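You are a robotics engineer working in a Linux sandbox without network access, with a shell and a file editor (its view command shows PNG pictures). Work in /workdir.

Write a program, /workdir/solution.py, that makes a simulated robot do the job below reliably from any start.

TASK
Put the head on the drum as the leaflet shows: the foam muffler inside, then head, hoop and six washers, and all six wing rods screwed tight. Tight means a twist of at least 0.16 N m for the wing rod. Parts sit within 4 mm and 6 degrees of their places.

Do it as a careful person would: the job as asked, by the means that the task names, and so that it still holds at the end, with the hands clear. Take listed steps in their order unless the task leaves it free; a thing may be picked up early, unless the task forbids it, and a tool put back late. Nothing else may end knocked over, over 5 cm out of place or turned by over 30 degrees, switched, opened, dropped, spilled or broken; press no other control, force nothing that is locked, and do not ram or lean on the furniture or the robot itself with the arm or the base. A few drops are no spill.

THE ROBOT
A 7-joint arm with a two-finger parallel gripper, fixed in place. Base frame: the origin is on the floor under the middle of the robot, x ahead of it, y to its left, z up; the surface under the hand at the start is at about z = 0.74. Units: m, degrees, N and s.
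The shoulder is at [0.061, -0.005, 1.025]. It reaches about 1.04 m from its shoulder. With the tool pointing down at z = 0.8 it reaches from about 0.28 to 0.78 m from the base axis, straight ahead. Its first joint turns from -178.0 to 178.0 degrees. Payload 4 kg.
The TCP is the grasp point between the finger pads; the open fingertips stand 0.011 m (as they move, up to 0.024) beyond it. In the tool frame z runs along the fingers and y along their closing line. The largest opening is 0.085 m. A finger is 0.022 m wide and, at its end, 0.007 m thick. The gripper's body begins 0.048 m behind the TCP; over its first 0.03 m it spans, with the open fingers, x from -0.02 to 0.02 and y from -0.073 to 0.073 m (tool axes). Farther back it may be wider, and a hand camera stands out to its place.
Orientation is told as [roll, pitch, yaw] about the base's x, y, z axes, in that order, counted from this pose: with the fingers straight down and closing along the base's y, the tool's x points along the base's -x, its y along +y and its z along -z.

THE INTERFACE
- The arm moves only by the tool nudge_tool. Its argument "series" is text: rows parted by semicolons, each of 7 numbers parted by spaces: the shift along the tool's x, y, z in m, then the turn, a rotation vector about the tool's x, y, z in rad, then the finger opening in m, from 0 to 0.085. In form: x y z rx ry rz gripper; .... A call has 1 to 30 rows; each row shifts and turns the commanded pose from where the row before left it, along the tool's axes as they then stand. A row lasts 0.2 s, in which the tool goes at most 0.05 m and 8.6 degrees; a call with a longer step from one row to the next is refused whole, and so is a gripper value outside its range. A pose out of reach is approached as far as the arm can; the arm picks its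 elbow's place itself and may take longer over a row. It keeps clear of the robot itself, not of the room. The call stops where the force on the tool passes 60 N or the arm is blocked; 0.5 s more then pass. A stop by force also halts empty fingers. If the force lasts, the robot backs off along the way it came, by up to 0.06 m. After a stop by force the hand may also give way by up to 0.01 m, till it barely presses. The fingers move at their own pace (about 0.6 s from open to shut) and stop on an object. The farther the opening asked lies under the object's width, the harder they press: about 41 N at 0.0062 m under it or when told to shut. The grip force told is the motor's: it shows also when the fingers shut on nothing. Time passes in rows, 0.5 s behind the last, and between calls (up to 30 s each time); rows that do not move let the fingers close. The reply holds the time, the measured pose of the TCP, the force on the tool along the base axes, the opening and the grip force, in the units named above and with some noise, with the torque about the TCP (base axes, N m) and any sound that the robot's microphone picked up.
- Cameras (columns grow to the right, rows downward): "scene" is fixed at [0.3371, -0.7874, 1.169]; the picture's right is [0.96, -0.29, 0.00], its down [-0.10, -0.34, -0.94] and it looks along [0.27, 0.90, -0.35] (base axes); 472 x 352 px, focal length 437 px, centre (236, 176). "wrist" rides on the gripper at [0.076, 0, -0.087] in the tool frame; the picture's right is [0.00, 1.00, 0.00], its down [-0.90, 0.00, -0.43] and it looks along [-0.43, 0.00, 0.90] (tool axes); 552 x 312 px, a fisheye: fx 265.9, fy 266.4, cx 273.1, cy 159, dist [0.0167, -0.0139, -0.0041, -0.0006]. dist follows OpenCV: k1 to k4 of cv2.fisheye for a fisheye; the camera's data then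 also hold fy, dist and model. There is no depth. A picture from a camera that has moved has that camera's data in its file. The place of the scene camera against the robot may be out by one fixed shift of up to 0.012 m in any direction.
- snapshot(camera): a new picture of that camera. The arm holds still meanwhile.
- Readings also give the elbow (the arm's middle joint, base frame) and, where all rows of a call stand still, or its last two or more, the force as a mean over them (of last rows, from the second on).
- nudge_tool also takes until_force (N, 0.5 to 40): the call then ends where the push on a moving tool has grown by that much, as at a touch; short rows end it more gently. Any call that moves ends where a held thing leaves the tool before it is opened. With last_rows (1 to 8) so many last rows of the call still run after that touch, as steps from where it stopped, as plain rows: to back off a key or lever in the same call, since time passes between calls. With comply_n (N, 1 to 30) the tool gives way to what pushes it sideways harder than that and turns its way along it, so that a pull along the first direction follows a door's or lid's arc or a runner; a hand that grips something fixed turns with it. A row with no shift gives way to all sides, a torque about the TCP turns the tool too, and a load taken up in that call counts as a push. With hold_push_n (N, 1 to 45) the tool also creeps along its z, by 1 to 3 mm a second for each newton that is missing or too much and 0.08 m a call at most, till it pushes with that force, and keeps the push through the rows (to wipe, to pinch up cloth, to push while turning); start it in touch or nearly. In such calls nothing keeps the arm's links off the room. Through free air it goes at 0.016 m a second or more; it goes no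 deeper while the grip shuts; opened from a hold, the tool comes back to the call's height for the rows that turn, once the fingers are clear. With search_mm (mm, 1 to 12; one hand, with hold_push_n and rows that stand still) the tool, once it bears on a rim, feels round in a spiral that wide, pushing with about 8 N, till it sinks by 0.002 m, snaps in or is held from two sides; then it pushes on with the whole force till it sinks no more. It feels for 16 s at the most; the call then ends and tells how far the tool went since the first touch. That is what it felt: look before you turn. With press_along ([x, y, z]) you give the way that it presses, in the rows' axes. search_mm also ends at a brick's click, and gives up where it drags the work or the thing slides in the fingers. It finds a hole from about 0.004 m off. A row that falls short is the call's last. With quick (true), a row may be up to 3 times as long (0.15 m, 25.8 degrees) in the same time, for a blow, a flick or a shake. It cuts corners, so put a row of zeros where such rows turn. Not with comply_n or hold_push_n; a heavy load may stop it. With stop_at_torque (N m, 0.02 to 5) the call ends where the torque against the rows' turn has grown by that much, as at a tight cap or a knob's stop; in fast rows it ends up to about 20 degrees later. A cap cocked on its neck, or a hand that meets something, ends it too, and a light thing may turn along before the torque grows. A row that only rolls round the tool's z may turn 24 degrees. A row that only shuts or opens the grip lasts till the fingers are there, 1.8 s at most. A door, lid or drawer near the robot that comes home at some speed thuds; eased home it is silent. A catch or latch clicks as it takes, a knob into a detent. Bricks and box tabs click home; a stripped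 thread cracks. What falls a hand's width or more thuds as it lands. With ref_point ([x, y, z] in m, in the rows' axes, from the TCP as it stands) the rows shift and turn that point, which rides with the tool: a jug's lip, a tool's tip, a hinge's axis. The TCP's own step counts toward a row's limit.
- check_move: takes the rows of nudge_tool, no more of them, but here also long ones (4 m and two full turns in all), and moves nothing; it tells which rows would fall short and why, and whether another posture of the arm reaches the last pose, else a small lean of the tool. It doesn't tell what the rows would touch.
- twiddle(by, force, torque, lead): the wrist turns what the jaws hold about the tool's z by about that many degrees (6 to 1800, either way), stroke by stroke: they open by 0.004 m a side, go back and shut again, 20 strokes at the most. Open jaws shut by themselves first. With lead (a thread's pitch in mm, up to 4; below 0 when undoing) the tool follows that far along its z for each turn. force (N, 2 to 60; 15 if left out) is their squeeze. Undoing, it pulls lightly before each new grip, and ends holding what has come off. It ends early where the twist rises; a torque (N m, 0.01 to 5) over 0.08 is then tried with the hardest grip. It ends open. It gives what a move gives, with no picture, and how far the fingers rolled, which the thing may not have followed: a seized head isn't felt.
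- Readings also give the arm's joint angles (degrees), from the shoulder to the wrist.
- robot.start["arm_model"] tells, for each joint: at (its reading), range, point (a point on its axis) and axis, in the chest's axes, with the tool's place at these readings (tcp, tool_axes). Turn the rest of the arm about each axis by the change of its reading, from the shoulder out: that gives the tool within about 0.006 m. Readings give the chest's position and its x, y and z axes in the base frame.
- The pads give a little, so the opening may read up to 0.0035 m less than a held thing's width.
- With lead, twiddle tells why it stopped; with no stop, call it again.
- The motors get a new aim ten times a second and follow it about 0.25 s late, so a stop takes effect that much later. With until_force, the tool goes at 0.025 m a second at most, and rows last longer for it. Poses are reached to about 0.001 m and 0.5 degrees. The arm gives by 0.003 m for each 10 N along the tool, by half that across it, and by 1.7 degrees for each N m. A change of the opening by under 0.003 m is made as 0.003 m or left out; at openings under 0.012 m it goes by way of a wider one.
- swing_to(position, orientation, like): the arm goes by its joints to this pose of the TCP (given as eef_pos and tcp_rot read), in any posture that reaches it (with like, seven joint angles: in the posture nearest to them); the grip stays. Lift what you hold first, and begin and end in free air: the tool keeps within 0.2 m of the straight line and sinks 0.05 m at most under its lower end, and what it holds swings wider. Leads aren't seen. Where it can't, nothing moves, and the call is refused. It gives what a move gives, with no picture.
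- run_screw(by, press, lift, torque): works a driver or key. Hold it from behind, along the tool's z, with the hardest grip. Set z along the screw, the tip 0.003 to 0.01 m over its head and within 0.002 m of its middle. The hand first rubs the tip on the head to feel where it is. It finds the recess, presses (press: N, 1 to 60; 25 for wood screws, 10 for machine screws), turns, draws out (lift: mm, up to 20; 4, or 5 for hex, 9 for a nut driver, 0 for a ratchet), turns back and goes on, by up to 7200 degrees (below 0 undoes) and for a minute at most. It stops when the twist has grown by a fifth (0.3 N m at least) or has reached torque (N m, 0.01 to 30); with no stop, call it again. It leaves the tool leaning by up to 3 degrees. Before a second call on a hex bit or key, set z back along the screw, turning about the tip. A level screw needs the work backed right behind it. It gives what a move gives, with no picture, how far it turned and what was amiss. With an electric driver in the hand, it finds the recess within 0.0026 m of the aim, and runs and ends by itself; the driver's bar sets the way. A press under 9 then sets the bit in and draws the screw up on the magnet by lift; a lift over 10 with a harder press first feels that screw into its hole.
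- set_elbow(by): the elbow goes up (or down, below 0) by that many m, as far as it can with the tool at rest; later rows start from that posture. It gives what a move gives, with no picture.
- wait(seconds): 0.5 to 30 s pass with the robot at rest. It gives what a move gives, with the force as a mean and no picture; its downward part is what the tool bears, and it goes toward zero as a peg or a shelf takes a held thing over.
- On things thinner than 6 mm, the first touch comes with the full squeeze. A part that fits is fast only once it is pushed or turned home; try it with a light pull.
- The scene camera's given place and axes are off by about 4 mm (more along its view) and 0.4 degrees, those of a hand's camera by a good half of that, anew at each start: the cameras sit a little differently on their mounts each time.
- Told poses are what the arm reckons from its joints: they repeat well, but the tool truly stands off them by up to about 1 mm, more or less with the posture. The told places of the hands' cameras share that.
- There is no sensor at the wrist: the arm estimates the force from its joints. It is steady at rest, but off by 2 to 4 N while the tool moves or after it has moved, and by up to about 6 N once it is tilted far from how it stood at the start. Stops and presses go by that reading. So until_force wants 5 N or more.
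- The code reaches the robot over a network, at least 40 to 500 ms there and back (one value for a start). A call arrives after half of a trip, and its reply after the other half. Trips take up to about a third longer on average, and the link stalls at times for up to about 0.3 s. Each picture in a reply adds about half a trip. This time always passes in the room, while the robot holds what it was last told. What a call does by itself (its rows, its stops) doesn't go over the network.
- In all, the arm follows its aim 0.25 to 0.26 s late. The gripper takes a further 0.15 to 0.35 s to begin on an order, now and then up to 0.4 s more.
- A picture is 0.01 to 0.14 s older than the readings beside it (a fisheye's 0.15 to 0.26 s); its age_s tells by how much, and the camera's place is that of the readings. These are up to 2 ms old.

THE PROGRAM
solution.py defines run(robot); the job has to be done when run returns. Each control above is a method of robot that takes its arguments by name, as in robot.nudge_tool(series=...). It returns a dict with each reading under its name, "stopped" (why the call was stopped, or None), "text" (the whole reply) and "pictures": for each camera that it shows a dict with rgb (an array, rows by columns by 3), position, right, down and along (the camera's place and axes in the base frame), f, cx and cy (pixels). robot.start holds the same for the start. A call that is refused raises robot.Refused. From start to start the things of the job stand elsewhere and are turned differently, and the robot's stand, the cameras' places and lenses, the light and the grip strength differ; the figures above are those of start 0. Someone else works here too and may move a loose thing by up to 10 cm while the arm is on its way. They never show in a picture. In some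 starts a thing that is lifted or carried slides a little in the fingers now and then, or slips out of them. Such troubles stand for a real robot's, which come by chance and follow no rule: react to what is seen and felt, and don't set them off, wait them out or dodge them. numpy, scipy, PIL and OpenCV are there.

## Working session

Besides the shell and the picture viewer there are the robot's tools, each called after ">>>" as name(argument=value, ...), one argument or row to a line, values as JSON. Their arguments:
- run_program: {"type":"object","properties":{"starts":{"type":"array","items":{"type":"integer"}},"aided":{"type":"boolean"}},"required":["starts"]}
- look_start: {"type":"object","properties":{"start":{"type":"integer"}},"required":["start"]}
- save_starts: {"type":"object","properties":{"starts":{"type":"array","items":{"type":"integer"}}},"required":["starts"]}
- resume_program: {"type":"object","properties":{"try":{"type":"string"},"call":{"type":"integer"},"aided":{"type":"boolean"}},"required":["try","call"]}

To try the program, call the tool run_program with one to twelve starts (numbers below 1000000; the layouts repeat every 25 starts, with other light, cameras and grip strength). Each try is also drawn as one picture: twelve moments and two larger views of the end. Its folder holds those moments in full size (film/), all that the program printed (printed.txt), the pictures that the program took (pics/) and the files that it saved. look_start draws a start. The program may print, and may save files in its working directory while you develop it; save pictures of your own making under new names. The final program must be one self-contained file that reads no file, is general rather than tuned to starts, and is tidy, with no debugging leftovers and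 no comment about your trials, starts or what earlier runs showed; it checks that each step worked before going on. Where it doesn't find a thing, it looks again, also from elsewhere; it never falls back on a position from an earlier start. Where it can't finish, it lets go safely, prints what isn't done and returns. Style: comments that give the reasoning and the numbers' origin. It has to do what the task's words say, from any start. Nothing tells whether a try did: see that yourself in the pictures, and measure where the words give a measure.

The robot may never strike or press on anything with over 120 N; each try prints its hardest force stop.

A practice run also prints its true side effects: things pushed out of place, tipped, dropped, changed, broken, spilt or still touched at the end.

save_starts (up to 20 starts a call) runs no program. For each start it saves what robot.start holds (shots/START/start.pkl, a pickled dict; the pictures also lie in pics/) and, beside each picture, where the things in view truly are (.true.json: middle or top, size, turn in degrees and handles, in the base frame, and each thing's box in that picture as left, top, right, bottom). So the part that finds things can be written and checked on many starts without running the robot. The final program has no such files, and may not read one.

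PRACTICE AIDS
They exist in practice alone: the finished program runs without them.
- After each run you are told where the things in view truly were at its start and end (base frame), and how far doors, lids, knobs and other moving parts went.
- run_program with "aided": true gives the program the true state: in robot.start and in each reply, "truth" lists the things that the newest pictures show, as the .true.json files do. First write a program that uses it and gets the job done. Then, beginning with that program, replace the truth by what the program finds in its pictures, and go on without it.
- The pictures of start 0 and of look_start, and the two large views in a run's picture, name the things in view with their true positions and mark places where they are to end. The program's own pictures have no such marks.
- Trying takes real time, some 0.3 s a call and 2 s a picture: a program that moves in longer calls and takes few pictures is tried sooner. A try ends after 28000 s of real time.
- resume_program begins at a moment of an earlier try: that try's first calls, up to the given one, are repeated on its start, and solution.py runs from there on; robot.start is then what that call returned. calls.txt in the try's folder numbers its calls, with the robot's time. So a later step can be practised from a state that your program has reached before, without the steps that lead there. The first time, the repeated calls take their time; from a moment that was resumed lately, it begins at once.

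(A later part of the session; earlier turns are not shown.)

```bash
cd /workdir && wc -l src/*.py && cat exp/hooks.py | head -80 && cat tools/final.py && cat exp/head.txt
```

```text
   187 src/a_core.py
   101 src/b_solid.py
   219 src/c_arm.py
   157 src/d_view.py
    62 src/e_board.py
   149 src/f_fit.py
   150 src/g_rods.py
   223 src/h_things.py
   198 src/i_plan.py
   349 src/j_bench.py
   129 src/k_hand.py
   173 src/l_rack.py
   251 src/m_parts.py
   339 src/n_fasten.py
    33 src/o_run.py
  2720 total

import pickle,time as _t
np.set_printoptions(precision=4, suppress=True, linewidth=200)
def LOG(*x):
    with open('log.txt','a') as f: print(*x,file=f)
def ST(a,tag=''):
    LOG('  ',tag,'| p',a.p,'err',((a.p-a.aim_p)*1000).round(1),'F',a.force,'op',a.opening,a.reply['grasp_force'],'q',a.q.round().astype(int),'t',a.reply['clock'], ('STOP '+a.stopped[:70]) if a.stopped else '', a.reply.get('sound',''))
NS=[0]; TRUTH=[]; LIMIT=[3600]
def KEEP(b,rep):
    a=b.arm; NS[0]+=1
    if a.reply['clock']>LIMIT[0]: raise KeyError('watchdog')
    pickle.dump(dict(pic=rep['pictures']['wrist'],p=a.p,R=a.R,q=a.q,truth=rep.get('truth'),opening=a.opening,mount=b.mount,gain=b.gain,
        board=b.board and (*b.board.origin[:2],b.board.yaw),shell=b.shell,head=b.head,hoop=b.hoop,muffler=b.muffler,t=a.reply['clock']),open('shot_%03d.pkl'%NS[0],'wb'))
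    TRUTH.append(rep.get('truth') or [])
def TRUE(name,near=None,n=1):
    ts=[t for T in TRUTH[:-n-1:-1] for t in T if name in t['name']]
    if not ts: return None
    return ts[0] if near is None else min(ts,key=lambda t:round(float(np.linalg.norm(np.array(t['centre'])-near)),3))
def SHOW(b,tag,rods=None):
    LOG(tag,'shot',NS[0],'t',b.arm.reply['clock'],'cpu %.0f'%_t.process_time())
    for rod in (b.rods if rods is None else rods)+REJ:
        c=rod.p+rod.axis*.0255; t=TRUE('rod',c,3 if rods is not None else 25)
        if any(rod is r for r in REJ) and rod.share<.3: continue
        LOG('     ','REJ' if any(rod is r for r in REJ) else 'rod',(b.board.local(c)*1000).round().astype(int),'hole',rod.hole,'tilt %.0f m %.0f s %.2f'%(angle(-rod.axis,UP),rod.merit,rod.share),
            t and 'err %s tilt %d yaw %.0f'%(((c-t['centre'])*1000).round(1),t['tilt'],wrap(bearing(rod.R[:,0])-t['yaw'],180)))
    REJ.clear()
REJ=[]
def REJECT(rod,ok):
    if not ok: REJ.append(rod)
def PLAN(rod,hold,k,pose):
    p,R=hold.tool_pose(*pose)
    LOG('PLAN w',hold.width,'lean %.0f theta %.0f cam %.1f'%(angle(hold.R[:,2],-UP),angle(hold.R[:,2],rod.axis),hold.R[:,0]@rod.axis),'way',hold.way.round(1),'inner',hold.inner_p,'hole',k,'heading %.0f'%(bearing(R[:,2])),'crowded'*int(hold.crowded),'cpu %.0f'%_t.process_time())
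def TRUE_ROD(b,hold):
    rod=Rod(*hold.thing_pose(b.arm.p,b.arm.R)); c=rod.p+rod.axis*.0255; t=TRUE('rod',c)
    if t: LOG('      in hand shot',NS[0],'true-model',((t['centre']-c)*1000).round(1),'tilt %d/%.0f'%(t['tilt'],angle(-rod.axis,UP)))
MID=dict(head=-.0065,hoop=.001,muffler=0,washer=-.0015,shell=-.021)
def CMP(name,p,R,n=1,period=60):
    c=p+MID[name]*(R[:,2] if name!='washer' else UP); t=TRUE(name,c,n)
    return t and 'true-model %s tilt %s/%.1f yaw %.1f'%(((t['centre']-c)*1000).round(1),t.get('tilt'),angle(R[:,2],UP),wrap(t.get('yaw',0)+90-bearing(R[:,0]),period))
def TRUE_HELD(b,hold,name,snap=True):
    if 'truth' not in b.robot.start: return
    if snap: b.picture()
    LOG('      in hand shot',NS[0],name,CMP(name,*hold.thing_pose(b.arm.p,b.arm.R)))
def ROUND(b,shape,pose,views):
    name={DRUM:'hoop',SHELL:'shell',HOOP:'hoop',HEAD:'head'}[shape]
    p,R,share=fit(views,shape,*pose,FREE,(4,3,2,2))
    LOG('  located',name,'shot',NS[0],b.board.local(pose[0]),CMP(name,*pose,2),'| free %.2f'%share,((p-pose[0])*1000).round(1),'tilt %.1f'%angle(R[:,2],UP))
def MUFF(b,pose): LOG('  muffler shot',NS[0],b.board.local(pose[0]),'off centre',((pose[0]-b.shell[0])*1000).round(1),CMP('muffler',*pose,3))
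def EARLOG(b,k,p,share,ear):
    t=TRUE('hoop'); e=None
    if t: e=min(np.array(t['centre'])+six()@turn(UP,t['yaw']+90).T,key=lambda e:np.linalg.norm(e-p))
    w=TRUE('washer',p)
    LOG('  ear',k,'shot',NS[0],'bare' if ear is None else 'washer-ear %s'%((p-ear)*1000).round(1)[:2],'%.2f'%share,'true ear-model',t and ((e-p)*1000).round(1)[:2],w and np.linalg.norm(w['centre']-p)<.03 and ('true washer',((w['centre']-p)*1000).round(1),w['tilt']))
def LUGLOG(b,near,far,c,s):
    t=TRUE('shell')
    LOG('  lugs shot',NS[0],'%.2f %.2f'%(c,s),'near',((near-b.lugs()[3])*1000).round(1),'far',((far-b.lugs()[0])*1000).round(1),'dist %.1f'%(np.linalg.norm(far-near)*1000),t and ('true-model',((t['centre']-(near+far)/2)*1000).round(1)[:2],round(wrap(t['yaw']+90-bearing(far-near),60),1)))
def WINGLOG(b,k,rod):
    old=b.screwed[k]; t=TRUE('rod',old.p); s=TRUE('shell')
    LOG('  wing',k,'shot',NS[0],rod and 'moved %s %.0f'%(((rod.p-old.p)*1000).round(1)[:2],wrap(bearing(rod.R[:,0])-bearing(old.R[:,0]),180)),t and ('true',((t['centre']-(rod or old).p)*1000).round(1)[:2],t['centre'][2],t['tilt']),s and ('shell',s['centre'],s['yaw']))
def DROPPED(b):
    rep=b.robot.snapshot(camera='scene'); LOG('   DROPPED',b.arm.p,[(t['name'],t['centre'],t.get('tilt')) for t in rep.get('truth',[])])
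def LAYOUT(robot):
    import json
    mine=sorted(tuple(t['centre']) for t in robot.start.get('truth',[]))
    def score(n):
        th=[t['centre'] for c in ('wrist','scene') for t in json.load(open('/workdir/shots/%d/pics/000_%s.true.json'%(n,c)))['things']]
        return sum(min(np.linalg.norm(np.array(th)-m,axis=1))<.002 for m in mine)
    return max(range(25),key=score) if mine else None
def WASHLOG(p): LOG('  washer shot',NS[0],CMP('washer',p,np.eye(3)))
def ROWS(a,end,leeway,detour):
    up=a.kin.with_elbow_up(end)
    if leeway>25 or np.abs(up-a.q)[3:].max()>25 or (abs(M_[1][2])>25 and len(ELB)<12):
        if abs(M_[1][2])>25: ELB.append(1)
        LOG('   rows',leeway,detour,'gave',M_[1].round(),'plan',end.round(),'elbow',a.q.round(),'plan',up.round(),'%.1fs'%(a.reply['clock']-M_[0]))
ELB=[]
def NOWAY(a,p,R,solids):
    LOG('   NOWAY',a.q.round(),p,[g.round() for g in a.postures(p,R)])
    try: pickle.dump(dict(q=a.q,aim=(a.aim_p,a.aim_R),p=p,R=R,load=a.load,grip=a.grip,solids=[(type(s).__name__,s.__dict__) for s in solids]),open('noway_%d.pkl'%NS[0],'wb'))
    except Exception: pass
M_=[0,0]
"""Builds the final program from src/: drops every statement that calls a dev hook."""
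import ast, glob, re, sys
hooks = {n.name for n in ast.parse(open('/workdir/exp/hooks.py').read()).body if isinstance(n, ast.FunctionDef)}
text = open('/workdir/exp/head.txt').read() + ''.join(open(f).read() for f in sorted(glob.glob('/workdir/src/*.py')))
text = text.replace('TWIST(loaded, self.twist())', 'abs(loaded - self.twist())')
lines, drop = text.split('\n'), set()
def hook(node):
    v = node.value if isinstance(node, ast.Expr) else None
    v = v.body if isinstance(v, ast.IfExp) else v
    return isinstance(v, ast.Call) and isinstance(v.func, ast.Name) and v.func.id in hooks
for parent in ast.walk(ast.parse(text)):
    for field in ('body', 'orelse', 'finalbody'):
        body = getattr(parent, field, None)
        if isinstance(body, list) and body:
            assert not all(map(hook, body)), ('only hooks at', body[0].lineno, lines[body[0].lineno - 1])
            for node in filter(hook, body):
                drop.update(range(node.lineno - 1, node.end_lineno))
text = '\n'.join(line for i, line in enumerate(lines) if i not in drop)
tree = ast.parse(text)
left = {n.id for n in ast.walk(tree) if isinstance(n, ast.Name)} & (hooks | {'_t', 'pickle', 'open'})
assert not left, left
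out = sys.argv[1] if len(sys.argv) > 1 else '/workdir/solution.py'
open(out, 'w').write(text)
print(out, len(text.split('\n')), 'lines; over 120:', [i + 1 for i, l in enumerate(text.split('\n')) if len(l) > 120])
for f in ast.walk(tree):
    if isinstance(f, ast.FunctionDef):
        stored = {n.id for n in ast.walk(f) if isinstance(n, ast.Name) and isinstance(n.ctx, ast.Store)} | {a.arg for a in f.args.args}
        loaded = {n.id for n in ast.walk(f) if isinstance(n, ast.Name) and isinstance(n.ctx, ast.Load)}
        if stored - loaded - {'_', 'self'}: print('unused in', f.name, stored - loaded - {'_', 'self'})
"""Puts the head on the practice drum: muffler, head, hoop, six washers and six wing rods, screwed tight.

All is found with the hand's camera, by fitting the parts' outlines to its pictures; the row of washers on the
work board serves to calibrate it. The loose rods are first stood in their rack, since they can be screwed in only
when held from above, and the drum is drawn within upright reach for that and pushed back at the end. Each step looks
or feels whether it has worked, and is tried again if not. Units: m, degrees, N and s, in the base frame.
"""
```

```bash
cd /workdir && cat src/n_fasten.py src/o_run.py
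```

```text
# ---------------------------------------------------------------------------- the washers

class Washers:
    ON_STRIP, ON_EAR = Board.STRIP_TOP + 0.0045, EAR_TOP + 0.0045      # heights of a washer's middle

    def __init__(self, hand):
        self.hand, self.bench, self.arm = hand, hand.bench, hand.arm
        self.seats = list(range(6))         # of the strip, where a washer may still be
        self.lost_at = None

    def inspect(self, k):
        """Looks at ear k. Tells whether it is "bare" or has a washer that is "seated" or "askew", and where."""
        bench = self.bench
        for attempt in range(3):
            ear = at(bench.ears()[k], self.ON_EAR)
            view = bench.look_at_lug(k, ear[2], other_way=attempt == 1)
            washer, level = washer_near(view, ear)
            if washer is None:
                place, share = bench.sight(view, EAR, bench.hoop, k)
                EARLOG(bench, k, place, share, None)
                if share > 0.5:
                    return "bare", at(place, self.ON_EAR)
            else:
                EARLOG(bench, k, washer, level, ear)
                if level and np.linalg.norm(washer - ear) < 0.005:
                    return "seated", washer
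            if attempt == 1:
                bench.locate_drum()
        if washer is None:
            raise Failed("an ear of the hoop is not in sight")
        return "askew", washer

    def upright_hold(self, p):
        """A hold from straight above, if can be with the tool turned as it is. The fingertips stop 2.5 mm over
        what the washer's body rests on. By a wall the pads take it near their edge, and must not take the wall."""
        tcp, balls = p + UP * (tip_reach(0.016) - 0.002), np.array([[0, 0, 0, 0.011]])
        solids, shutting = self.bench.solids(), np.vstack([hand_shape(opening) for opening in (0.016, 0.02, 0.024)])
        for yaws in ([bearing(-self.arm.aim_R[:, 0])], bearing(p) + 180 + np.arange(-90, 91, 30)):
            holds = [(5000 * abs(shift), Hold(tcp + shift * heading(yaw), tool(yaw), 0.016, 0.03, UP, p, tool(yaw),
                                              balls, squeeze=0.012, slack=0.0018))
                     for yaw, shift in product(yaws, (0, 0.007, -0.007))]
            for hold in ranked(holds, solids, self.arm, 0.002):
                if clearance(hold.p, hold.R, shutting, solids) > 0.0005:
                    return hold
        return None

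    def turn_stray(self, washer):
        """Stands a stray washer on free table or, if no hold allows that, lays it there; tells where."""
        bench, arm = self.bench, self.arm
        places = sorted(bench.free_places(0.05), key=lambda place: place[0] + 30 * np.linalg.norm(place[1] - washer.p))
        holds = list(islice(small_holds(washer, (ROUND_SIDE, HEIGHT), bench.fixed(), bench.loose(), arm, True), 10))
        for standing, hold in product((True, False), holds):
            across = np.cross(hold.R[:, 1], UP)
            # The corner of a leaning pad may reach lower than the washer, which then has a little way to fall.
            poses = [(cost + 7000 * fall, at(p, TABLE + 0.008 + fall),
                      turn(UP, yaw) @ turn_onto(washer.axis, axis) @ washer.R)
                     for axis in ([-UP] if standing else [across, -across, heading(bearing(washer.axis))])
                     for (cost, p), yaw, fall in product(places[:3], range(0, 360, 30), (0, 0.003, 0.006, 0.009))]
            k = best_placing(hold, poses, bench.solids(), arm, 0.0)
            if k is not None:
                LOG('PLAN washer', standing, hold.width, 'lean %.0f' % angle(hold.R[:, 2], -UP), poses[k][1])
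                self.hand.take(hold)
                self.hand.lay_down(poses[k][1:])
                return poses[k][1]
        raise Failed("a washer can't be got at")

    def take_stray(self, guess):
        """Takes a washer that has left its place, after standing it on its stem if need be."""
        bench = self.bench
        known = [*bench.washers.values()] + [at(bench.board.washer_seats[k], self.ON_STRIP) for k in self.seats]
        for _ in range(5):
            washer = bench.locate_washer(guess, known)
            hold = angle(washer.axis, -UP) < 15 and self.upright_hold(washer.p)
            if hold:
                return self.hand.take(hold, lift=0.05)
            guess = self.turn_stray(washer)
        raise Mishap("a washer doesn't stay on its stem")

    def take_next(self):
        """Takes the next washer from the strip or, when that is empty, from where one was lost."""
        bench = self.bench
        while self.seats:
            seat = at(bench.board.washer_seats[self.seats.pop(0)], self.ON_STRIP)
            p, level = washer_near(bench.look_down(seat), seat)
            if p is not None:
                WASHLOG(p)
                hold = level and self.upright_hold(p)
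                return self.hand.take(hold, lift=0.05) if hold else self.take_stray(p)
        self.take_stray(self.lost_at)

    def put_in(self, ear, R):
        """Feels the held washer's stem, 3 mm long, into the ear's hole, which leaves it under 1 mm of play."""
        if R @ self.hand.hold.inner_p @ unit(at(ear - self.bench.hoop[0], 0)) > 0.003:
            R = turn(UP, 180) @ R       # it is at the pads' edge, and they would come down on the hoop
        p, R = self.hand.hold.tool_pose(ear - 0.0005 * UP, R)
        self.bench.go(p + UP * 0.02, R)
        if not self.hand.feel_in(p, R, [np.zeros(3), *ring(0.0012, n=5), *ring(0.0024, n=8)], 0.007, 0.0022):
            raise Mishap("a washer didn't go into its ear")
        self.hand.let_go(0.026)

    def seat(self, k):
        """Sees to it that a washer sits in ear k, and notes just where."""
        bench = self.bench
        for _ in range(8):
            with self.hand.mending():
                bench.washers.pop(k, None)
                state, p = self.inspect(k)
                if state == "seated":
                    bench.washers[k] = p
                    return
                ear = p if state == "bare" else at(bench.ears()[k], self.ON_EAR)
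                outward = bearing(ear - bench.hoop[0])
                R = min((tool(outward), tool(outward + 180)), key=lambda R: turn_between(R, self.arm.aim_R))
                if state == "askew":
                    self.take_stray(p)
                else:
                    self.take_next()
                self.put_in(ear, R)
                continue
            self.seats, self.lost_at = list(range(6)), self.hand.whereabouts(self.lost_at)      # put back, or lost
        raise Failed("a washer doesn't sit in its ear")


# ---------------------------------------------------------------------------- screwing the rods in

class Screwing:
    THREAD = 0.809      # where a rod's tip meets the thread; six turns of 1 mm later it is tight
    TIGHT = 0.26        # N m: the 0.16 asked for, and several times the noise of the reading
    WIDE = 0.042        # the opening in which the fingers pass round a wing

    def __init__(self, hand, racking, washers):
        self.hand, self.racking, self.washers, self.bench, self.arm = hand, racking, washers, hand.bench, hand.arm
        self.turns = {}         # that each rod has made, by the number of its lug
        self.caught = set()     # the lugs whose rods have withstood a pull

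    def next_rod(self):
        """Looks at the racked rod nearest to the drum; if there is none, all rods are sought and racked anew."""
        bench = self.bench
        for attempt in range(3):
            for old in bench.racked():
                rod = bench.check_hole(old.hole, [bearing(old.R[:, 0]), bearing(-old.R[:, 0])])
                if rod is not None:
                    return rod
            if attempt < 2:
                bench.locate_drum()
                self.racking.rack_all()
        raise Failed("a rod is missing")

    def find_thread(self, p, R, outward):
        """Lowers the rod, which is through its washer, toward the tool's place p, 4 mm short of which it should
        meet the thread. On the lug's top, 3 mm higher, it would topple; but it may as well have slid by that
        much in the fingers. So an early stop is compared with stops round about, as far as the hoop gives, and
        the lowest is taken. If nothing is met, the hoop is turned in search of the lug; False if that fails."""
        offsets, stops = [np.zeros(3), *ring(0.0015, n=4)], []
        if len(self.caught) < 2:
            offsets += [*ring(0.003, n=7)]
        if not self.caught:
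            offsets += [side * np.cross(UP, outward) * d for side in (1, -1) for d in np.arange(0.006, 0.016, 0.003)]
        over = 0.014
        for offset in offsets:
            self.hand.feel_in(p, R, [offset], over, 0)
            height = self.arm.p[2] - p[2]
            if height > 0.0015:
                stops.append((height, offset))
                low, high = min(height for height, _ in stops), max(height for height, _ in stops)
                over = max(over, high + 0.005)
                if low < 0.0054 or high - low > 0.002:
                    break
        if stops:
            best = min(stops, key=lambda stop: stop[0] + 0.4 * np.linalg.norm(stop[1] - stops[0][1]))[1]
            if best is not offset:
                self.hand.feel_in(p, R, [best], over, 0)
        return bool(stops)

    def insert(self, k):
        """Takes a rod from the rack and puts it through washer k into the lug."""
        bench, arm, hand = self.bench, self.arm, self.hand
        rod = self.next_rod()
        with bench.without(rod):
            fixed, loose, seat = bench.fixed(), bench.loose(), bench.washers[k]
        place = at(seat, LUG_TOP + 0.007 + Rod.TIP)
        poses = [(0, place, frame(-UP, heading(bearing(seat) + yaw))) for yaw in range(0, 360, 15)]
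        for hold in islice(small_holds(rod, (FLATS, ENDS), fixed, loose, arm, True), 12):
            i = best_placing(hold, poses, fixed + loose, arm, 0.002)
            if i is not None:
                break
        else:
            raise Failed("a rod in the rack can't be got at")
        PLAN(rod, hold, k, poses[i][1:])
        self.racking.take(rod, hold, lift=0.055)
        p, R = hold.tool_pose(*poses[i][1:])
        bench.go(p + UP * 0.035, R)
        # A rod that gives in the fingers swings about their closing line, so its tip is felt for across that.
        across = unit(np.cross(R[:, 1], UP))
        if not hand.feel_in(p, R, np.outer([0, 0.004, -0.004, 0.008, -0.008], across), 0.028, 0.005):
            self.give_up(rod, "a rod didn't go through its washer")
        # The hoop is still loose for the first rod, and can swing about that for the second: it comes along.
        drag = at(bench.lugs()[k] - seat, 0) * (len(self.caught) < 2)
        for other in self.caught:
            pinned = unit(at(bench.screwed[other].p - seat, 0))
            drag = drag - (drag @ pinned) * pinned
        LOG('   drag', (drag * 1000).round(1))
        p = at(arm.aim_p + drag, p[2])
        arm.move(p, step=0.001)
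        if not self.find_thread(p - UP * 0.014, R, unit(at(seat - bench.hoop[0], 0))):
            arm.follow([(p, R), (p + UP * 0.035, R)], step=0.005)
            self.give_up(rod, "a rod didn't meet its lug")
        place = hold.thing_pose(arm.aim_p, R)[0]
        hand.open(self.WIDE)
        bench.screwed[k], self.turns[k] = Rod(at(place, self.THREAD + Rod.TIP), poses[i][2]), 0.0

    def give_up(self, rod, why):
        """Stands the held rod in the rack again, and ends this try."""
        self.racking.put_down(rod, rod.hole, (rod.p + UP * (Rod.TIP - Rod.COLLAR - Racking.DEPTH), rod.R))
        raise Mishap(why)

    def find_wing(self, k):
        """Looks at rod k again, for the drum shifts a little when a rod comes tight. False if it is gone."""
        bench = self.bench
        for attempt in range(3):
            if attempt == 2:
                bench.locate_drum()
            place = bench.screwed[k].p
            rod = wing_near(bench.look_at_lug(k, place[2], other_way=attempt == 1), place)
            WINGLOG(bench, k, rod)
            if rod is not None:
                bench.screwed[k] = rod
                return True
        if k not in self.caught:
            del bench.screwed[k]
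        return k in self.caught

    def at_wing(self, k):
        """The TCP's place with the tool upright and the pads over all of the wing."""
        return self.bench.screwed[k].p + UP * (tip_reach(0.007) - 0.006)

    def take_wing(self, k):
        """Takes rod k by its wing's flats, with the tool upright and turned as far back as it can be in a
        stroke; tells by how much it can then turn on."""
        bench, arm = self.bench, self.arm
        rod, p = bench.screwed[k], self.at_wing(k)
        middle = bearing(rod.p) + 180       # of the strokes; there the last joint is in the middle of its range
        back = wrap(bearing(rod.R[:, 0]) - middle - 10, 180) + 10
        if np.linalg.norm(arm.p - p) > 0.006 or angle(arm.R[:, 2], -UP) > 2:
            if np.linalg.norm(arm.p - p) < 0.03:
                arm.shift(UP * 0.035, step=0.012)
            arm.grip = self.WIDE
            bench.go(p + UP * 0.04, tool(middle))
            arm.move(p, step=0.008, until_force=9)
            arm.report_trouble()
        arm.roll(wrap(bearing(-arm.aim_R[:, 0]) - middle) - back)
        arm.refine(at_most=2)
        arm.move(p, tool(middle + back))
        if not 0.004 < arm.set_grip(0) < (0.016 if self.turns[k] > 5.8 else 0.01):     # a tight wing may stay aslant
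            ST(arm, 'no wing')
            self.hand.let_go(self.WIDE)
            raise Mishap("the fingers missed a wing")
        return back + 90

    def twist(self):
        """The torque about the upright, as a mean at rest."""
        self.arm.rest(1.0)
        return self.arm.reply["ft_torque"][2]

    def stroke(self, k):
        """Turns rod k by up to half a turn, and keeps hold of it. True if it met with resistance."""
        bench, arm = self.bench, self.arm
        left, resists = self.take_wing(k), False
        while left > 1 and not resists:
            # The thread ends hard. Lest the drum turn or the wing pry the fingers off, that is neared in slow steps.
            by, before = min(left, max((5.93 - self.turns[k]) * 360, 23)), arm.aim_R
            arm.roll(by, by / 360000, 15 if self.turns[k] + by / 360 < 5.94 else 6, stop_at_torque=0.35)
            self.turns[k] += (wrap(bearing(before[:, 0]) - bearing(arm.aim_R[:, 0]) - 100) + 100) / 360
            left, resists = left - by, arm.stopped or arm.opening > 0.0078
        bench.screwed[k] = Rod(at(bench.screwed[k].p, self.THREAD + Rod.TIP - min(self.turns[k], 6) / 1000),
                               frame(-UP, arm.aim_R[:, 1]))
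        return resists

    def screw(self, k, turns):
        """Turns rod k till it has made that many turns in all, or is tight. True if it is."""
        arm = self.arm
        for _ in range(24):
            if self.turns[k] >= turns:
                break
            loaded = self.twist() if self.stroke(k) else None
            ST(arm, 'turns %.2f off %s' % (self.turns[k], ((arm.p - self.at_wing(k)) * 1000).round(1))) if loaded is not None or turns - self.turns[k] < .1 else 0
            arm.set_grip(self.WIDE)
            # The reading has an offset, which shows once the fingers are open.
            if loaded is not None and TWIST(loaded, self.twist()) > self.TIGHT:
                return True
        return False

    def withstands_pull(self, k):
        """Pulls by 2.5 mm, which is 8 N if the thread holds: not quite enough to tip the drum."""
        arm = self.arm
        self.take_wing(k)
        arm.rest()
        height, force = arm.p[2], arm.force[2]
        arm.shift(UP * 0.0025, step=0.001)
        arm.rest()
        rise, pull = arm.p[2] - height, force - arm.force[2]
        LOG('      pull rise %.1f force %.1f' % (rise * 1000, pull))
        arm.shift(-UP * 0.0025, step=0.001)
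        return rise < 0.0017 or pull > 3.5

    def start(self, k):
        """Sees to it that a rod is in lug k and that its thread has caught."""
        bench, arm = self.bench, self.arm
        for _ in range(6):
            with self.hand.mending():
                if k not in bench.screwed or not self.find_wing(k):
                    self.washers.seat(k)
                    self.insert(k)
                self.screw(k, self.turns[k] + 1.8)
                if self.withstands_pull(k):
                    self.caught.add(k)
                    if len(self.caught) == 2:
                        bench.hoop = at(bench.shell[0], EAR_TOP), bench.shell[1]
                    self.hand.let_go(self.WIDE)
                    return
                arm.follow([(arm.aim_p, arm.aim_R)] * 3, hold_push_n=8, search_mm=5)
                ST(arm, 'searched ' + arm.reply['text'][-300:])
                bench.screwed[k], self.turns[k] = Rod(at(arm.p, self.THREAD + Rod.TIP), bench.screwed[k].R), 0.0
                self.hand.let_go(self.WIDE)
        raise Failed("a rod doesn't catch in its lug")

    def tighten(self, k):
        for _ in range(4):
            with self.hand.mending():
                if k not in self.caught or not self.find_wing(k):
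                    self.start(k)
                tight = self.screw(k, max(self.turns[k], 6) + 2)
                self.hand.let_go(self.WIDE)
                if tight:
                    return
                self.caught.discard(k)
        raise Failed("a rod is not tight")


# ---------------------------------------------------------------------------- the job

def run(robot):
    bench = Bench(robot)
    hand = Hand(bench)
    racking, washers = Racking(hand), Washers(hand)
    parts, screwing = BigParts(hand, racking), Screwing(hand, racking, washers)
    crosswise = (3, 0, 2, 5, 1, 4)      # opposite rods in turn draw the hoop down evenly
    steps = [("finding the parts", bench.first_look),
             ("the muffler", parts.muffler_in),
             ("the head", parts.head_on),
             ("standing the rods in their rack", racking.rack_all),
             ("drawing the drum within reach", parts.draw_drum),
             ("measuring the lugs", bench.measure_lugs),
             ("the hoop", parts.hoop_on),
             *[(f"washer {k + 1}", partial(washers.seat, k)) for k in range(6)],
             *[(f"starting rod {k + 1}", partial(screwing.start, k)) for k in crosswise],
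             *[(f"tightening rod {k + 1}", partial(screwing.tighten, k)) for k in crosswise],
             ("pushing the drum back", parts.drum_back)]
    try:
        while steps:
            STEP(bench, steps[0][0])
            hand.persist(steps[0][1])
            steps.pop(0)
        print("The head is on the drum, and all six rods are tight.")
        STEP(bench, 'DONE')
    except Exception as trouble:        # whatever the cause, nothing is to be left hanging in the fingers
        TRACE(bench)
        print(f"Stopped because {trouble}. Not done: {', '.join(name for name, _ in steps)}.")
        with suppress(Failed, robot.Refused):
            hand.get_clear()
```

```bash
cd /workdir && sed -i 's/LIMIT=\[3600\]/LIMIT=[6500]/' exp/hooks.py && tools/mk.sh full; python3 tools/final.py /tmp/final.py; for d in runs/041_*; do echo $d $(stat -c %y $d/printed.txt | cut -c12-19) $(stat -c %y $d/shot_001.pkl | cut -c12-19) $(tail -1 $d/calls.txt | cut -c1-40); done; cat src/h_things.py
```

```text
/tmp/final.py 2665 lines; over 120: [1633]
unused in seek {'score'}
runs/041_start325 22:27:46 21:37:45 1351 2471.7 s snapshot
runs/041_start327 22:46:01 21:37:46 1765 3656.1 s nudge_tool
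runs/041_start336 22:36:31 21:37:46 2358 3604.2 s nudge_tool
runs/041_start339 22:33:31 21:37:47 1515 2757.1 s snapshot
runs/041_start340 22:30:09 21:38:12 1571 2686.3 s snapshot
runs/041_start341 22:33:06 21:39:12 1537 2844.4 s snapshot
runs/041_start342 22:43:49 21:38:17 1788 2967.8 s nudge_tool
runs/041_start343 22:24:31 21:38:18 1284 2340.1 s snapshot
runs/041_start344 22:24:54 21:39:06 1346 2279.2 s snapshot
runs/041_start345 22:29:40 21:39:39 1381 2646.5 s snapshot
runs/041_start346 22:34:57 21:39:33 1428 2854.2 s snapshot
runs/041_start348 22:27:48 21:38:12 1361 2563.5 s snapshot


# ---------------------------------------------------------------------------- finding the other things

def six(radius=0.121):
    """The places of the lugs or the ears about the drum's axis."""
    return np.array([radius * heading(60 * k) for k in range(6)])


def marks(*rings):
    return np.vstack([np.column_stack([points, np.full(len(points), weight / len(points))])
                      for points, weight in rings])


def spots(inner, outer):
    """Marks for six round steel parts: paint at the inner radius and none at the outer, away from the drum."""
    on = np.vstack([ring(inner, centre=c, n=4) for c in six()])
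    off = np.vstack([ring(outer, centre=c, n=6) for c in six()])
    return marks((on, 1), (off[np.hypot(off[:, 0], off[:, 1]) > 0.12], -1))


# The frames of the shell, the hoop and the head are at the lugs' tops, the ears' tops and the film.
LUG_TOP, EAR_TOP, FILM_TOP, SHELL_FLOOR = 0.812, 0.828, 0.830, 0.766        # with all parts in place
EAR_ON_BOARD, FILM_ON_PEDESTAL = 0.768, 0.800
WALL = (0.09, 0.116)        # between these radii the lugs and ears merge into their walls
SHELL = Shape([ring(r, centre=c) for c in six() for r in (0.008, 0.0045)], solid=False, hidden=WALL)
HOOP = Shape([ring(r, centre=c) for c in six() for r in (0.012, 0.0047)], solid=False, hidden=WALL)
EAR = Shape(HOOP.parts[:2], solid=False, hidden=WALL)
LUG = Shape(SHELL.parts[:2], solid=False, hidden=WALL)
HEAD = Shape([ring(0.032, n=48), barrel(0.107, -0.013, -0.004, 96)], solid=False)       # its dot and its ring
DRUM = Shape(HOOP.parts[::2] + [ring(0.032, FILM_TOP - EAR_TOP, n=48)], solid=False, hidden=WALL)
HOLE = Shape([ring(0.0028)], "dark")
WASHER = Shape([barrel(0.008, -0.0045, 0.0045)], "red")      # its body; a stem goes 3 mm further down
WASHER_TOP = Shape(WASHER.parts + [ring(0.008, 0.0045), ring(0.0046, 0.0045)], solid=False)
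WING = Shape(Rod.SHAPE.parts[:1], "dusky")
MUFFLER = Shape([barrel(0.0275, -0.0305, 0.0305, 48)], "foam")
STANDING_MUFFLER = Shape(MUFFLER.parts + [ring(0.0275, 0.0305, n=48)], "foam", solid=False)
PATTERNS = {SHELL: ("steel", spots(0.0055, 0.012), range(0, 60, 2)),
            HOOP: ("steel", spots(0.0085, 0.016), range(0, 60, 2)),
            DRUM: ("steel", spots(0.01, 0.02), range(0, 60, 2)),
            HEAD: ("dark", marks((ring(0.027), 1), (ring(0.012), 0.5), (ring(0.038), -1.5)), [0])}
FLAT = [0.003, 0.003, 0, 0, 0, 2]       # play for a thing that lies level at a known height
FREE = [0.005, 0.005, 0.008, 6, 6, 2]


def find_round(views, shape, guess):
    """The pose of the shell, the hoop or the head, or None: it is sought near the guess, then as far off as
    someone may have moved it, then at any height. It counts as level at the guess's height, which is more
    exact, unless a free pose fits the pictures clearly better."""
    paint, pattern, yaws = PATTERNS[shape]
    for reach, lifts in ((0.012, [0]), (0.12, [0]), (0.09, np.arange(0.752, 0.86, 0.012) - guess[2])):
        p, R = seek(views, paint, pattern, guess, reach, yaws, lifts)
        level = fit(views, shape, at(p, guess[2]), R, FLAT, (4, 3, 2, 2))
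        free = fit(views, shape, p, R, FREE, (14, 10, 7, 5, 3, 2, 2))
        if max(level[2], free[2]) < 0.68:       # it may be cocked, with one side resting on what it should be round
            cocked = [fit(views, shape, free[0] + UP * 0.005, turn(axis, 5) @ free[1], FREE, (10, 7, 5, 3, 2, 2))
                      for axis in ring(1, n=6)]
            free = max([free] + cocked, key=lambda option: option[2])
        LOG('   round %.2f %.2f' % (level[2], free[2]), free[0].round(4), 'tilt %.1f' % angle(free[1][:, 2], UP))
        p, R, share = level if level[2] > free[2] - 0.13 else free
        if share > 0.58:
            return p, R
    return None


def red_spots(view):
    """The pixels at the middles of red blobs, with their areas."""
    red = ndimage.binary_fill_holes((view.red > 0.12) & (view.warm > 0.25) & (view.free > 0))
    _, _, stats, centres = cv2.connectedComponentsWithStats(red.astype(np.uint8))
    return zip(centres[1:], stats[1:, cv2.CC_STAT_AREA])


def level_washers(view, z):
    """The washers that stand level with their middles at this height, wholly in the picture."""
    found = []
    for pixel, area in red_spots(view):
        p = view.on_level(pixel, z)
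        radius = 0.008 * view.focal[0] / np.linalg.norm(p - view.origin)
        if 0.7 < area / (np.pi * radius ** 2) < 1.9:
            p, _, share = fit([view], WASHER, p, np.eye(3), FLAT, (3, 2, 2))
            if share > 0.6 and view.sample(view.free, view.project(p + ring(0.01))).min() > 0.5:
                found.append(p)
    return found


def washer_near(view, place):
    """The washer about this place in a picture from above, if there is one, and whether it stands level."""
    red = [view.on_level(pixel, place[2]) for pixel, area in red_spots(view) if area > 60]
    p = min(red, key=lambda p: np.linalg.norm(p - place), default=None)
    if p is None or np.linalg.norm(p - place) > 0.02:
        return None, False
    _, R, share = fit([view], WASHER_TOP, p, np.eye(3), [0.002, 0.002, 0, 20, 20, 0], (3, 3, 2, 2, 2))
    LOG('      washer tilt %.1f share %.2f' % (angle(R[:, 2], UP), share))
    return fit([view], WASHER, p, np.eye(3), FLAT, (3, 2, 2))[0], angle(R[:, 2], UP) < 8 and share > 0.72


class Washer:
    """A washer that lies about. Its frame sits in the middle of its body, with z toward the stem."""
    SHAPE = Shape(WASHER.parts + [barrel(0.0038, 0.0045, 0.0075)], "red")
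    BALLS = balls_of(np.vstack([barrel(0.007, -0.0035, 0.0035, 12), ring(0.0028, 0.0065, n=6)]), 0.001)
    hole = None

    def __init__(self, p, R):
        self.p, self.R, self.axis = p, R, R[:, 2]


def find_washers(views, points, solids, holes):
    """The washers among these points. One that stands has the same outline either way up; it is upside down
    if there is no room for the stem under it."""
    gap = gaps(points[:, None], 0, solids)
    points = points[(gap > 0.002) & (gap < 0.013)]
    images = [cv2.GaussianBlur(np.float32(view.red > 0.25), (0, 0), 5) for view in views]
    resting = [-UP, *ring(0.56, -0.83, n=6), *ring(1, n=12)]       # on its stem, on stem and rim, on its side
    for spot in peaks(points, votes(views, images, points), 0.25, 0.014)[:25]:
        near = sorted([view for view in views if view.shows(spot, view.project(spot))],
                      key=lambda view: np.linalg.norm(view.origin - spot))[:3]
        p, R, share = max((fit(near, Washer.SHAPE, spot, frame(axis, [0.6, 0.7, 0.1]), [0.003] * 3 + [15] * 3,
                               (8, 5, 3, 2, 2)) for axis in resting), key=lambda option: option[2])
        gap = clearance(p, R, Washer.BALLS, solids)
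        LOG('      stray', p, R[:, 2].round(2), 'share %.2f gap %.4f' % (share, gap), len(near))
        if R[2, 2] < -0.95 and gap < -0.0015 and np.linalg.norm((holes - p)[:, :2], axis=1).min() > 0.003:
            R = R @ DOWN
        if len(near) > 1 and share > 0.55 and abs(gap) < 0.0045:
            yield Washer(p, R)


def wing_near(view, place):
    """The upright rod whose wing is about this place in a picture from above, or None."""
    def points(lengths, widths):
        return np.array([(sx * x, sy * y, -Rod.TOP) for x, y, sx, sy in product(lengths, widths, (-1, 1), (-1, 1))])

    def paint(p, R, points):
        return view.sample(view.dusky, view.project(p - points @ R.T))

    def merit(p, R, share):     # the ends are a small part of the outline, but tell where the rod's axis is
        return share + 0.5 * np.mean(paint(p, R, points([0.0145], [0.001])) - paint(p, R, points([0.018], [0.001])))

    on, off = points(np.linspace(0.002, 0.014, 4), [0.0015]), points(np.linspace(0.002, 0.014, 4), [0.0065])
    options = []
    for first in range(0, 180, 45):     # in the shade the chrome is dusky too, so each way round gets its fit
        p, R = seek([view], "dusky", marks((on, 1), (off, -1)), place, 0.009, range(first, first + 45, 5), [0])
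        options += [fit([view], WING, p + R[:, 0] * along, frame(-UP, R[:, 1]), [0.002, 0.002, 0, 0, 0, 6],
                        (4, 3, 2, 2)) for along in (-0.005, -0.0025, 0, 0.0025, 0.005)]
    p, R, share = max(options, key=lambda option: merit(*option))
    LOG('      wing share %.2f merit %.2f inside %.2f' % (share, merit(p, R, share), np.percentile(paint(p, R, on), 15)))
    return Rod(p, R) if merit(p, R, share) > 0.8 and np.percentile(paint(p, R, on), 15) > 0.25 else None


def calibrate(views, board, fewest):
    """The camera's seat error and the board's place that best explain where the row of washers shows in
    pictures taken with the hand turned different ways. None if fewer washers show, or they fit badly."""
    z = Board.STRIP_TOP + 0.0045
    found = [(view, p) for view in views for p in level_washers(view, z)]
    if len(found) < 8:
        return None

    def seated(board):
        return cKDTree(np.array(board.washer_seats)[:, :2]).query([p[:2] for _, p in found])

    # The board's outline may be out by half the washers' pitch, so the row is first slid onto them.
    slides = [board.axes[:2, :2] @ (a, b) / 1000 for a in range(-24, 25, 3) for b in range(-45, 46, 3)]
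    slide = min(slides, key=lambda d: np.minimum(seated(board.moved(*d, 0))[0], 0.012).sum() + 0.2 * np.hypot(*d))
    board = board.moved(*slide, 0)
    seen = [(view, k, view.project(p)) for (view, p), off, k in zip(found, *seated(board)) if off < 0.016]
    if len(seen) < 8 or len({k for _, k, _ in seen}) < fewest:
        return None
    # How far the camera may sit off (as stated), and the board as its outline gave it.
    play = np.array([0.002, 0.002, 0.003, 0.004, 0.004, 0.004, 0.1, 0.1, 10])

    def misses(x):
        for view in views:
            view.seat(x[:6] * play[:6])
        seats = board.moved(*(x[6:] * play[6:])).washer_seats
        return np.concatenate([(view.project(at(seats[k], z)) - pixel) / 0.3 for view, k, pixel in seen] + [x])

    x = least_squares(misses, np.zeros(9), loss="soft_l1").x
    LOG('cal', len(seen), np.abs(misses(x)[:-9]).mean() * .3, x * play)
    if np.median(np.abs(misses(x)[:-9])) > 2:
        return None
    return x[:6] * play[:6], board.moved(*(x[6:] * play[6:]))


def aligned(views, board):
    """The board turned about its washers and shifted so that the rack's holes are where they show."""
    pairs = [(seat, seat, 0.1) for seat in board.washer_seats]
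    pairs += [(hole, seen_hole(view, hole), 1) for view in views for hole in board.rack_holes]
    pairs = [pair for pair in pairs if pair[1] is not None]

    def misses(x):
        other = board.moved(*x)
        return np.concatenate([(other.place(*board.local(old)) - new)[:2] * weight / 0.0005
                               for old, new, weight in pairs])

    LOG('aligned', len(pairs) - 6)
    return board.moved(*least_squares(misses, np.zeros(3), loss="cauchy", x_scale=[1e-3, 1e-3, 0.1]).x)


def find_muffler(views, board, corner, far_corner):
    """The muffler's pose, standing or lying in this part of the board's frame, or None."""
    points = board.grid(corner, far_corner, 0.008, [0.768, 0.784, 0.797, 0.83])
    scores = votes(views, [cv2.GaussianBlur(view.foam, (0, 0), 14) for view in views], points)
    for spot in peaks(points, scores, 0.3, 0.04)[:3]:
        near = sorted(views, key=lambda view: np.linalg.norm(view.origin - spot))[:3]
        # It is judged by its paint alone, for in bright light it hardly stands out from the wood otherwise.
        options = [fit(near, MUFFLER, spot, R, [0.01] * 3 + [12] * 3, (14, 9, 5, 3, 3))
                   for R in [np.eye(3)] + [frame(heading(yaw), UP) for yaw in range(0, 180, 30)]]
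        p, R, share = max(options, key=lambda option: option[2])
        LOG('   muffler', np.round([o[2] for o in options], 2), p.round(4), round(angle(R[:, 2], UP)))
        if share > 0.4:
            shape = STANDING_MUFFLER if abs(R[2, 2]) > 0.85 else MUFFLER
            return fit(near, shape, p, R if R[2, 2] > 0 else R @ DOWN, [0.003] * 3 + [5] * 3, (3, 2, 2, 2))[:2]
    return None


def find_cloths(views, board):
    """The cloths beyond either end of the board, as heaps."""
    heaps = []
    for near, far in ((0.42, 0.7), (-0.7, -0.42)):
        points = board.grid((-0.36, near), (0.2, far), 0.012, np.arange(0.746, 0.81, 0.012))
        points = points[votes(views, [view.cloth for view in views], points) > 0.55]
        if len(points):
            heaps.append(Heap(points, 0.008))
    return heaps
```

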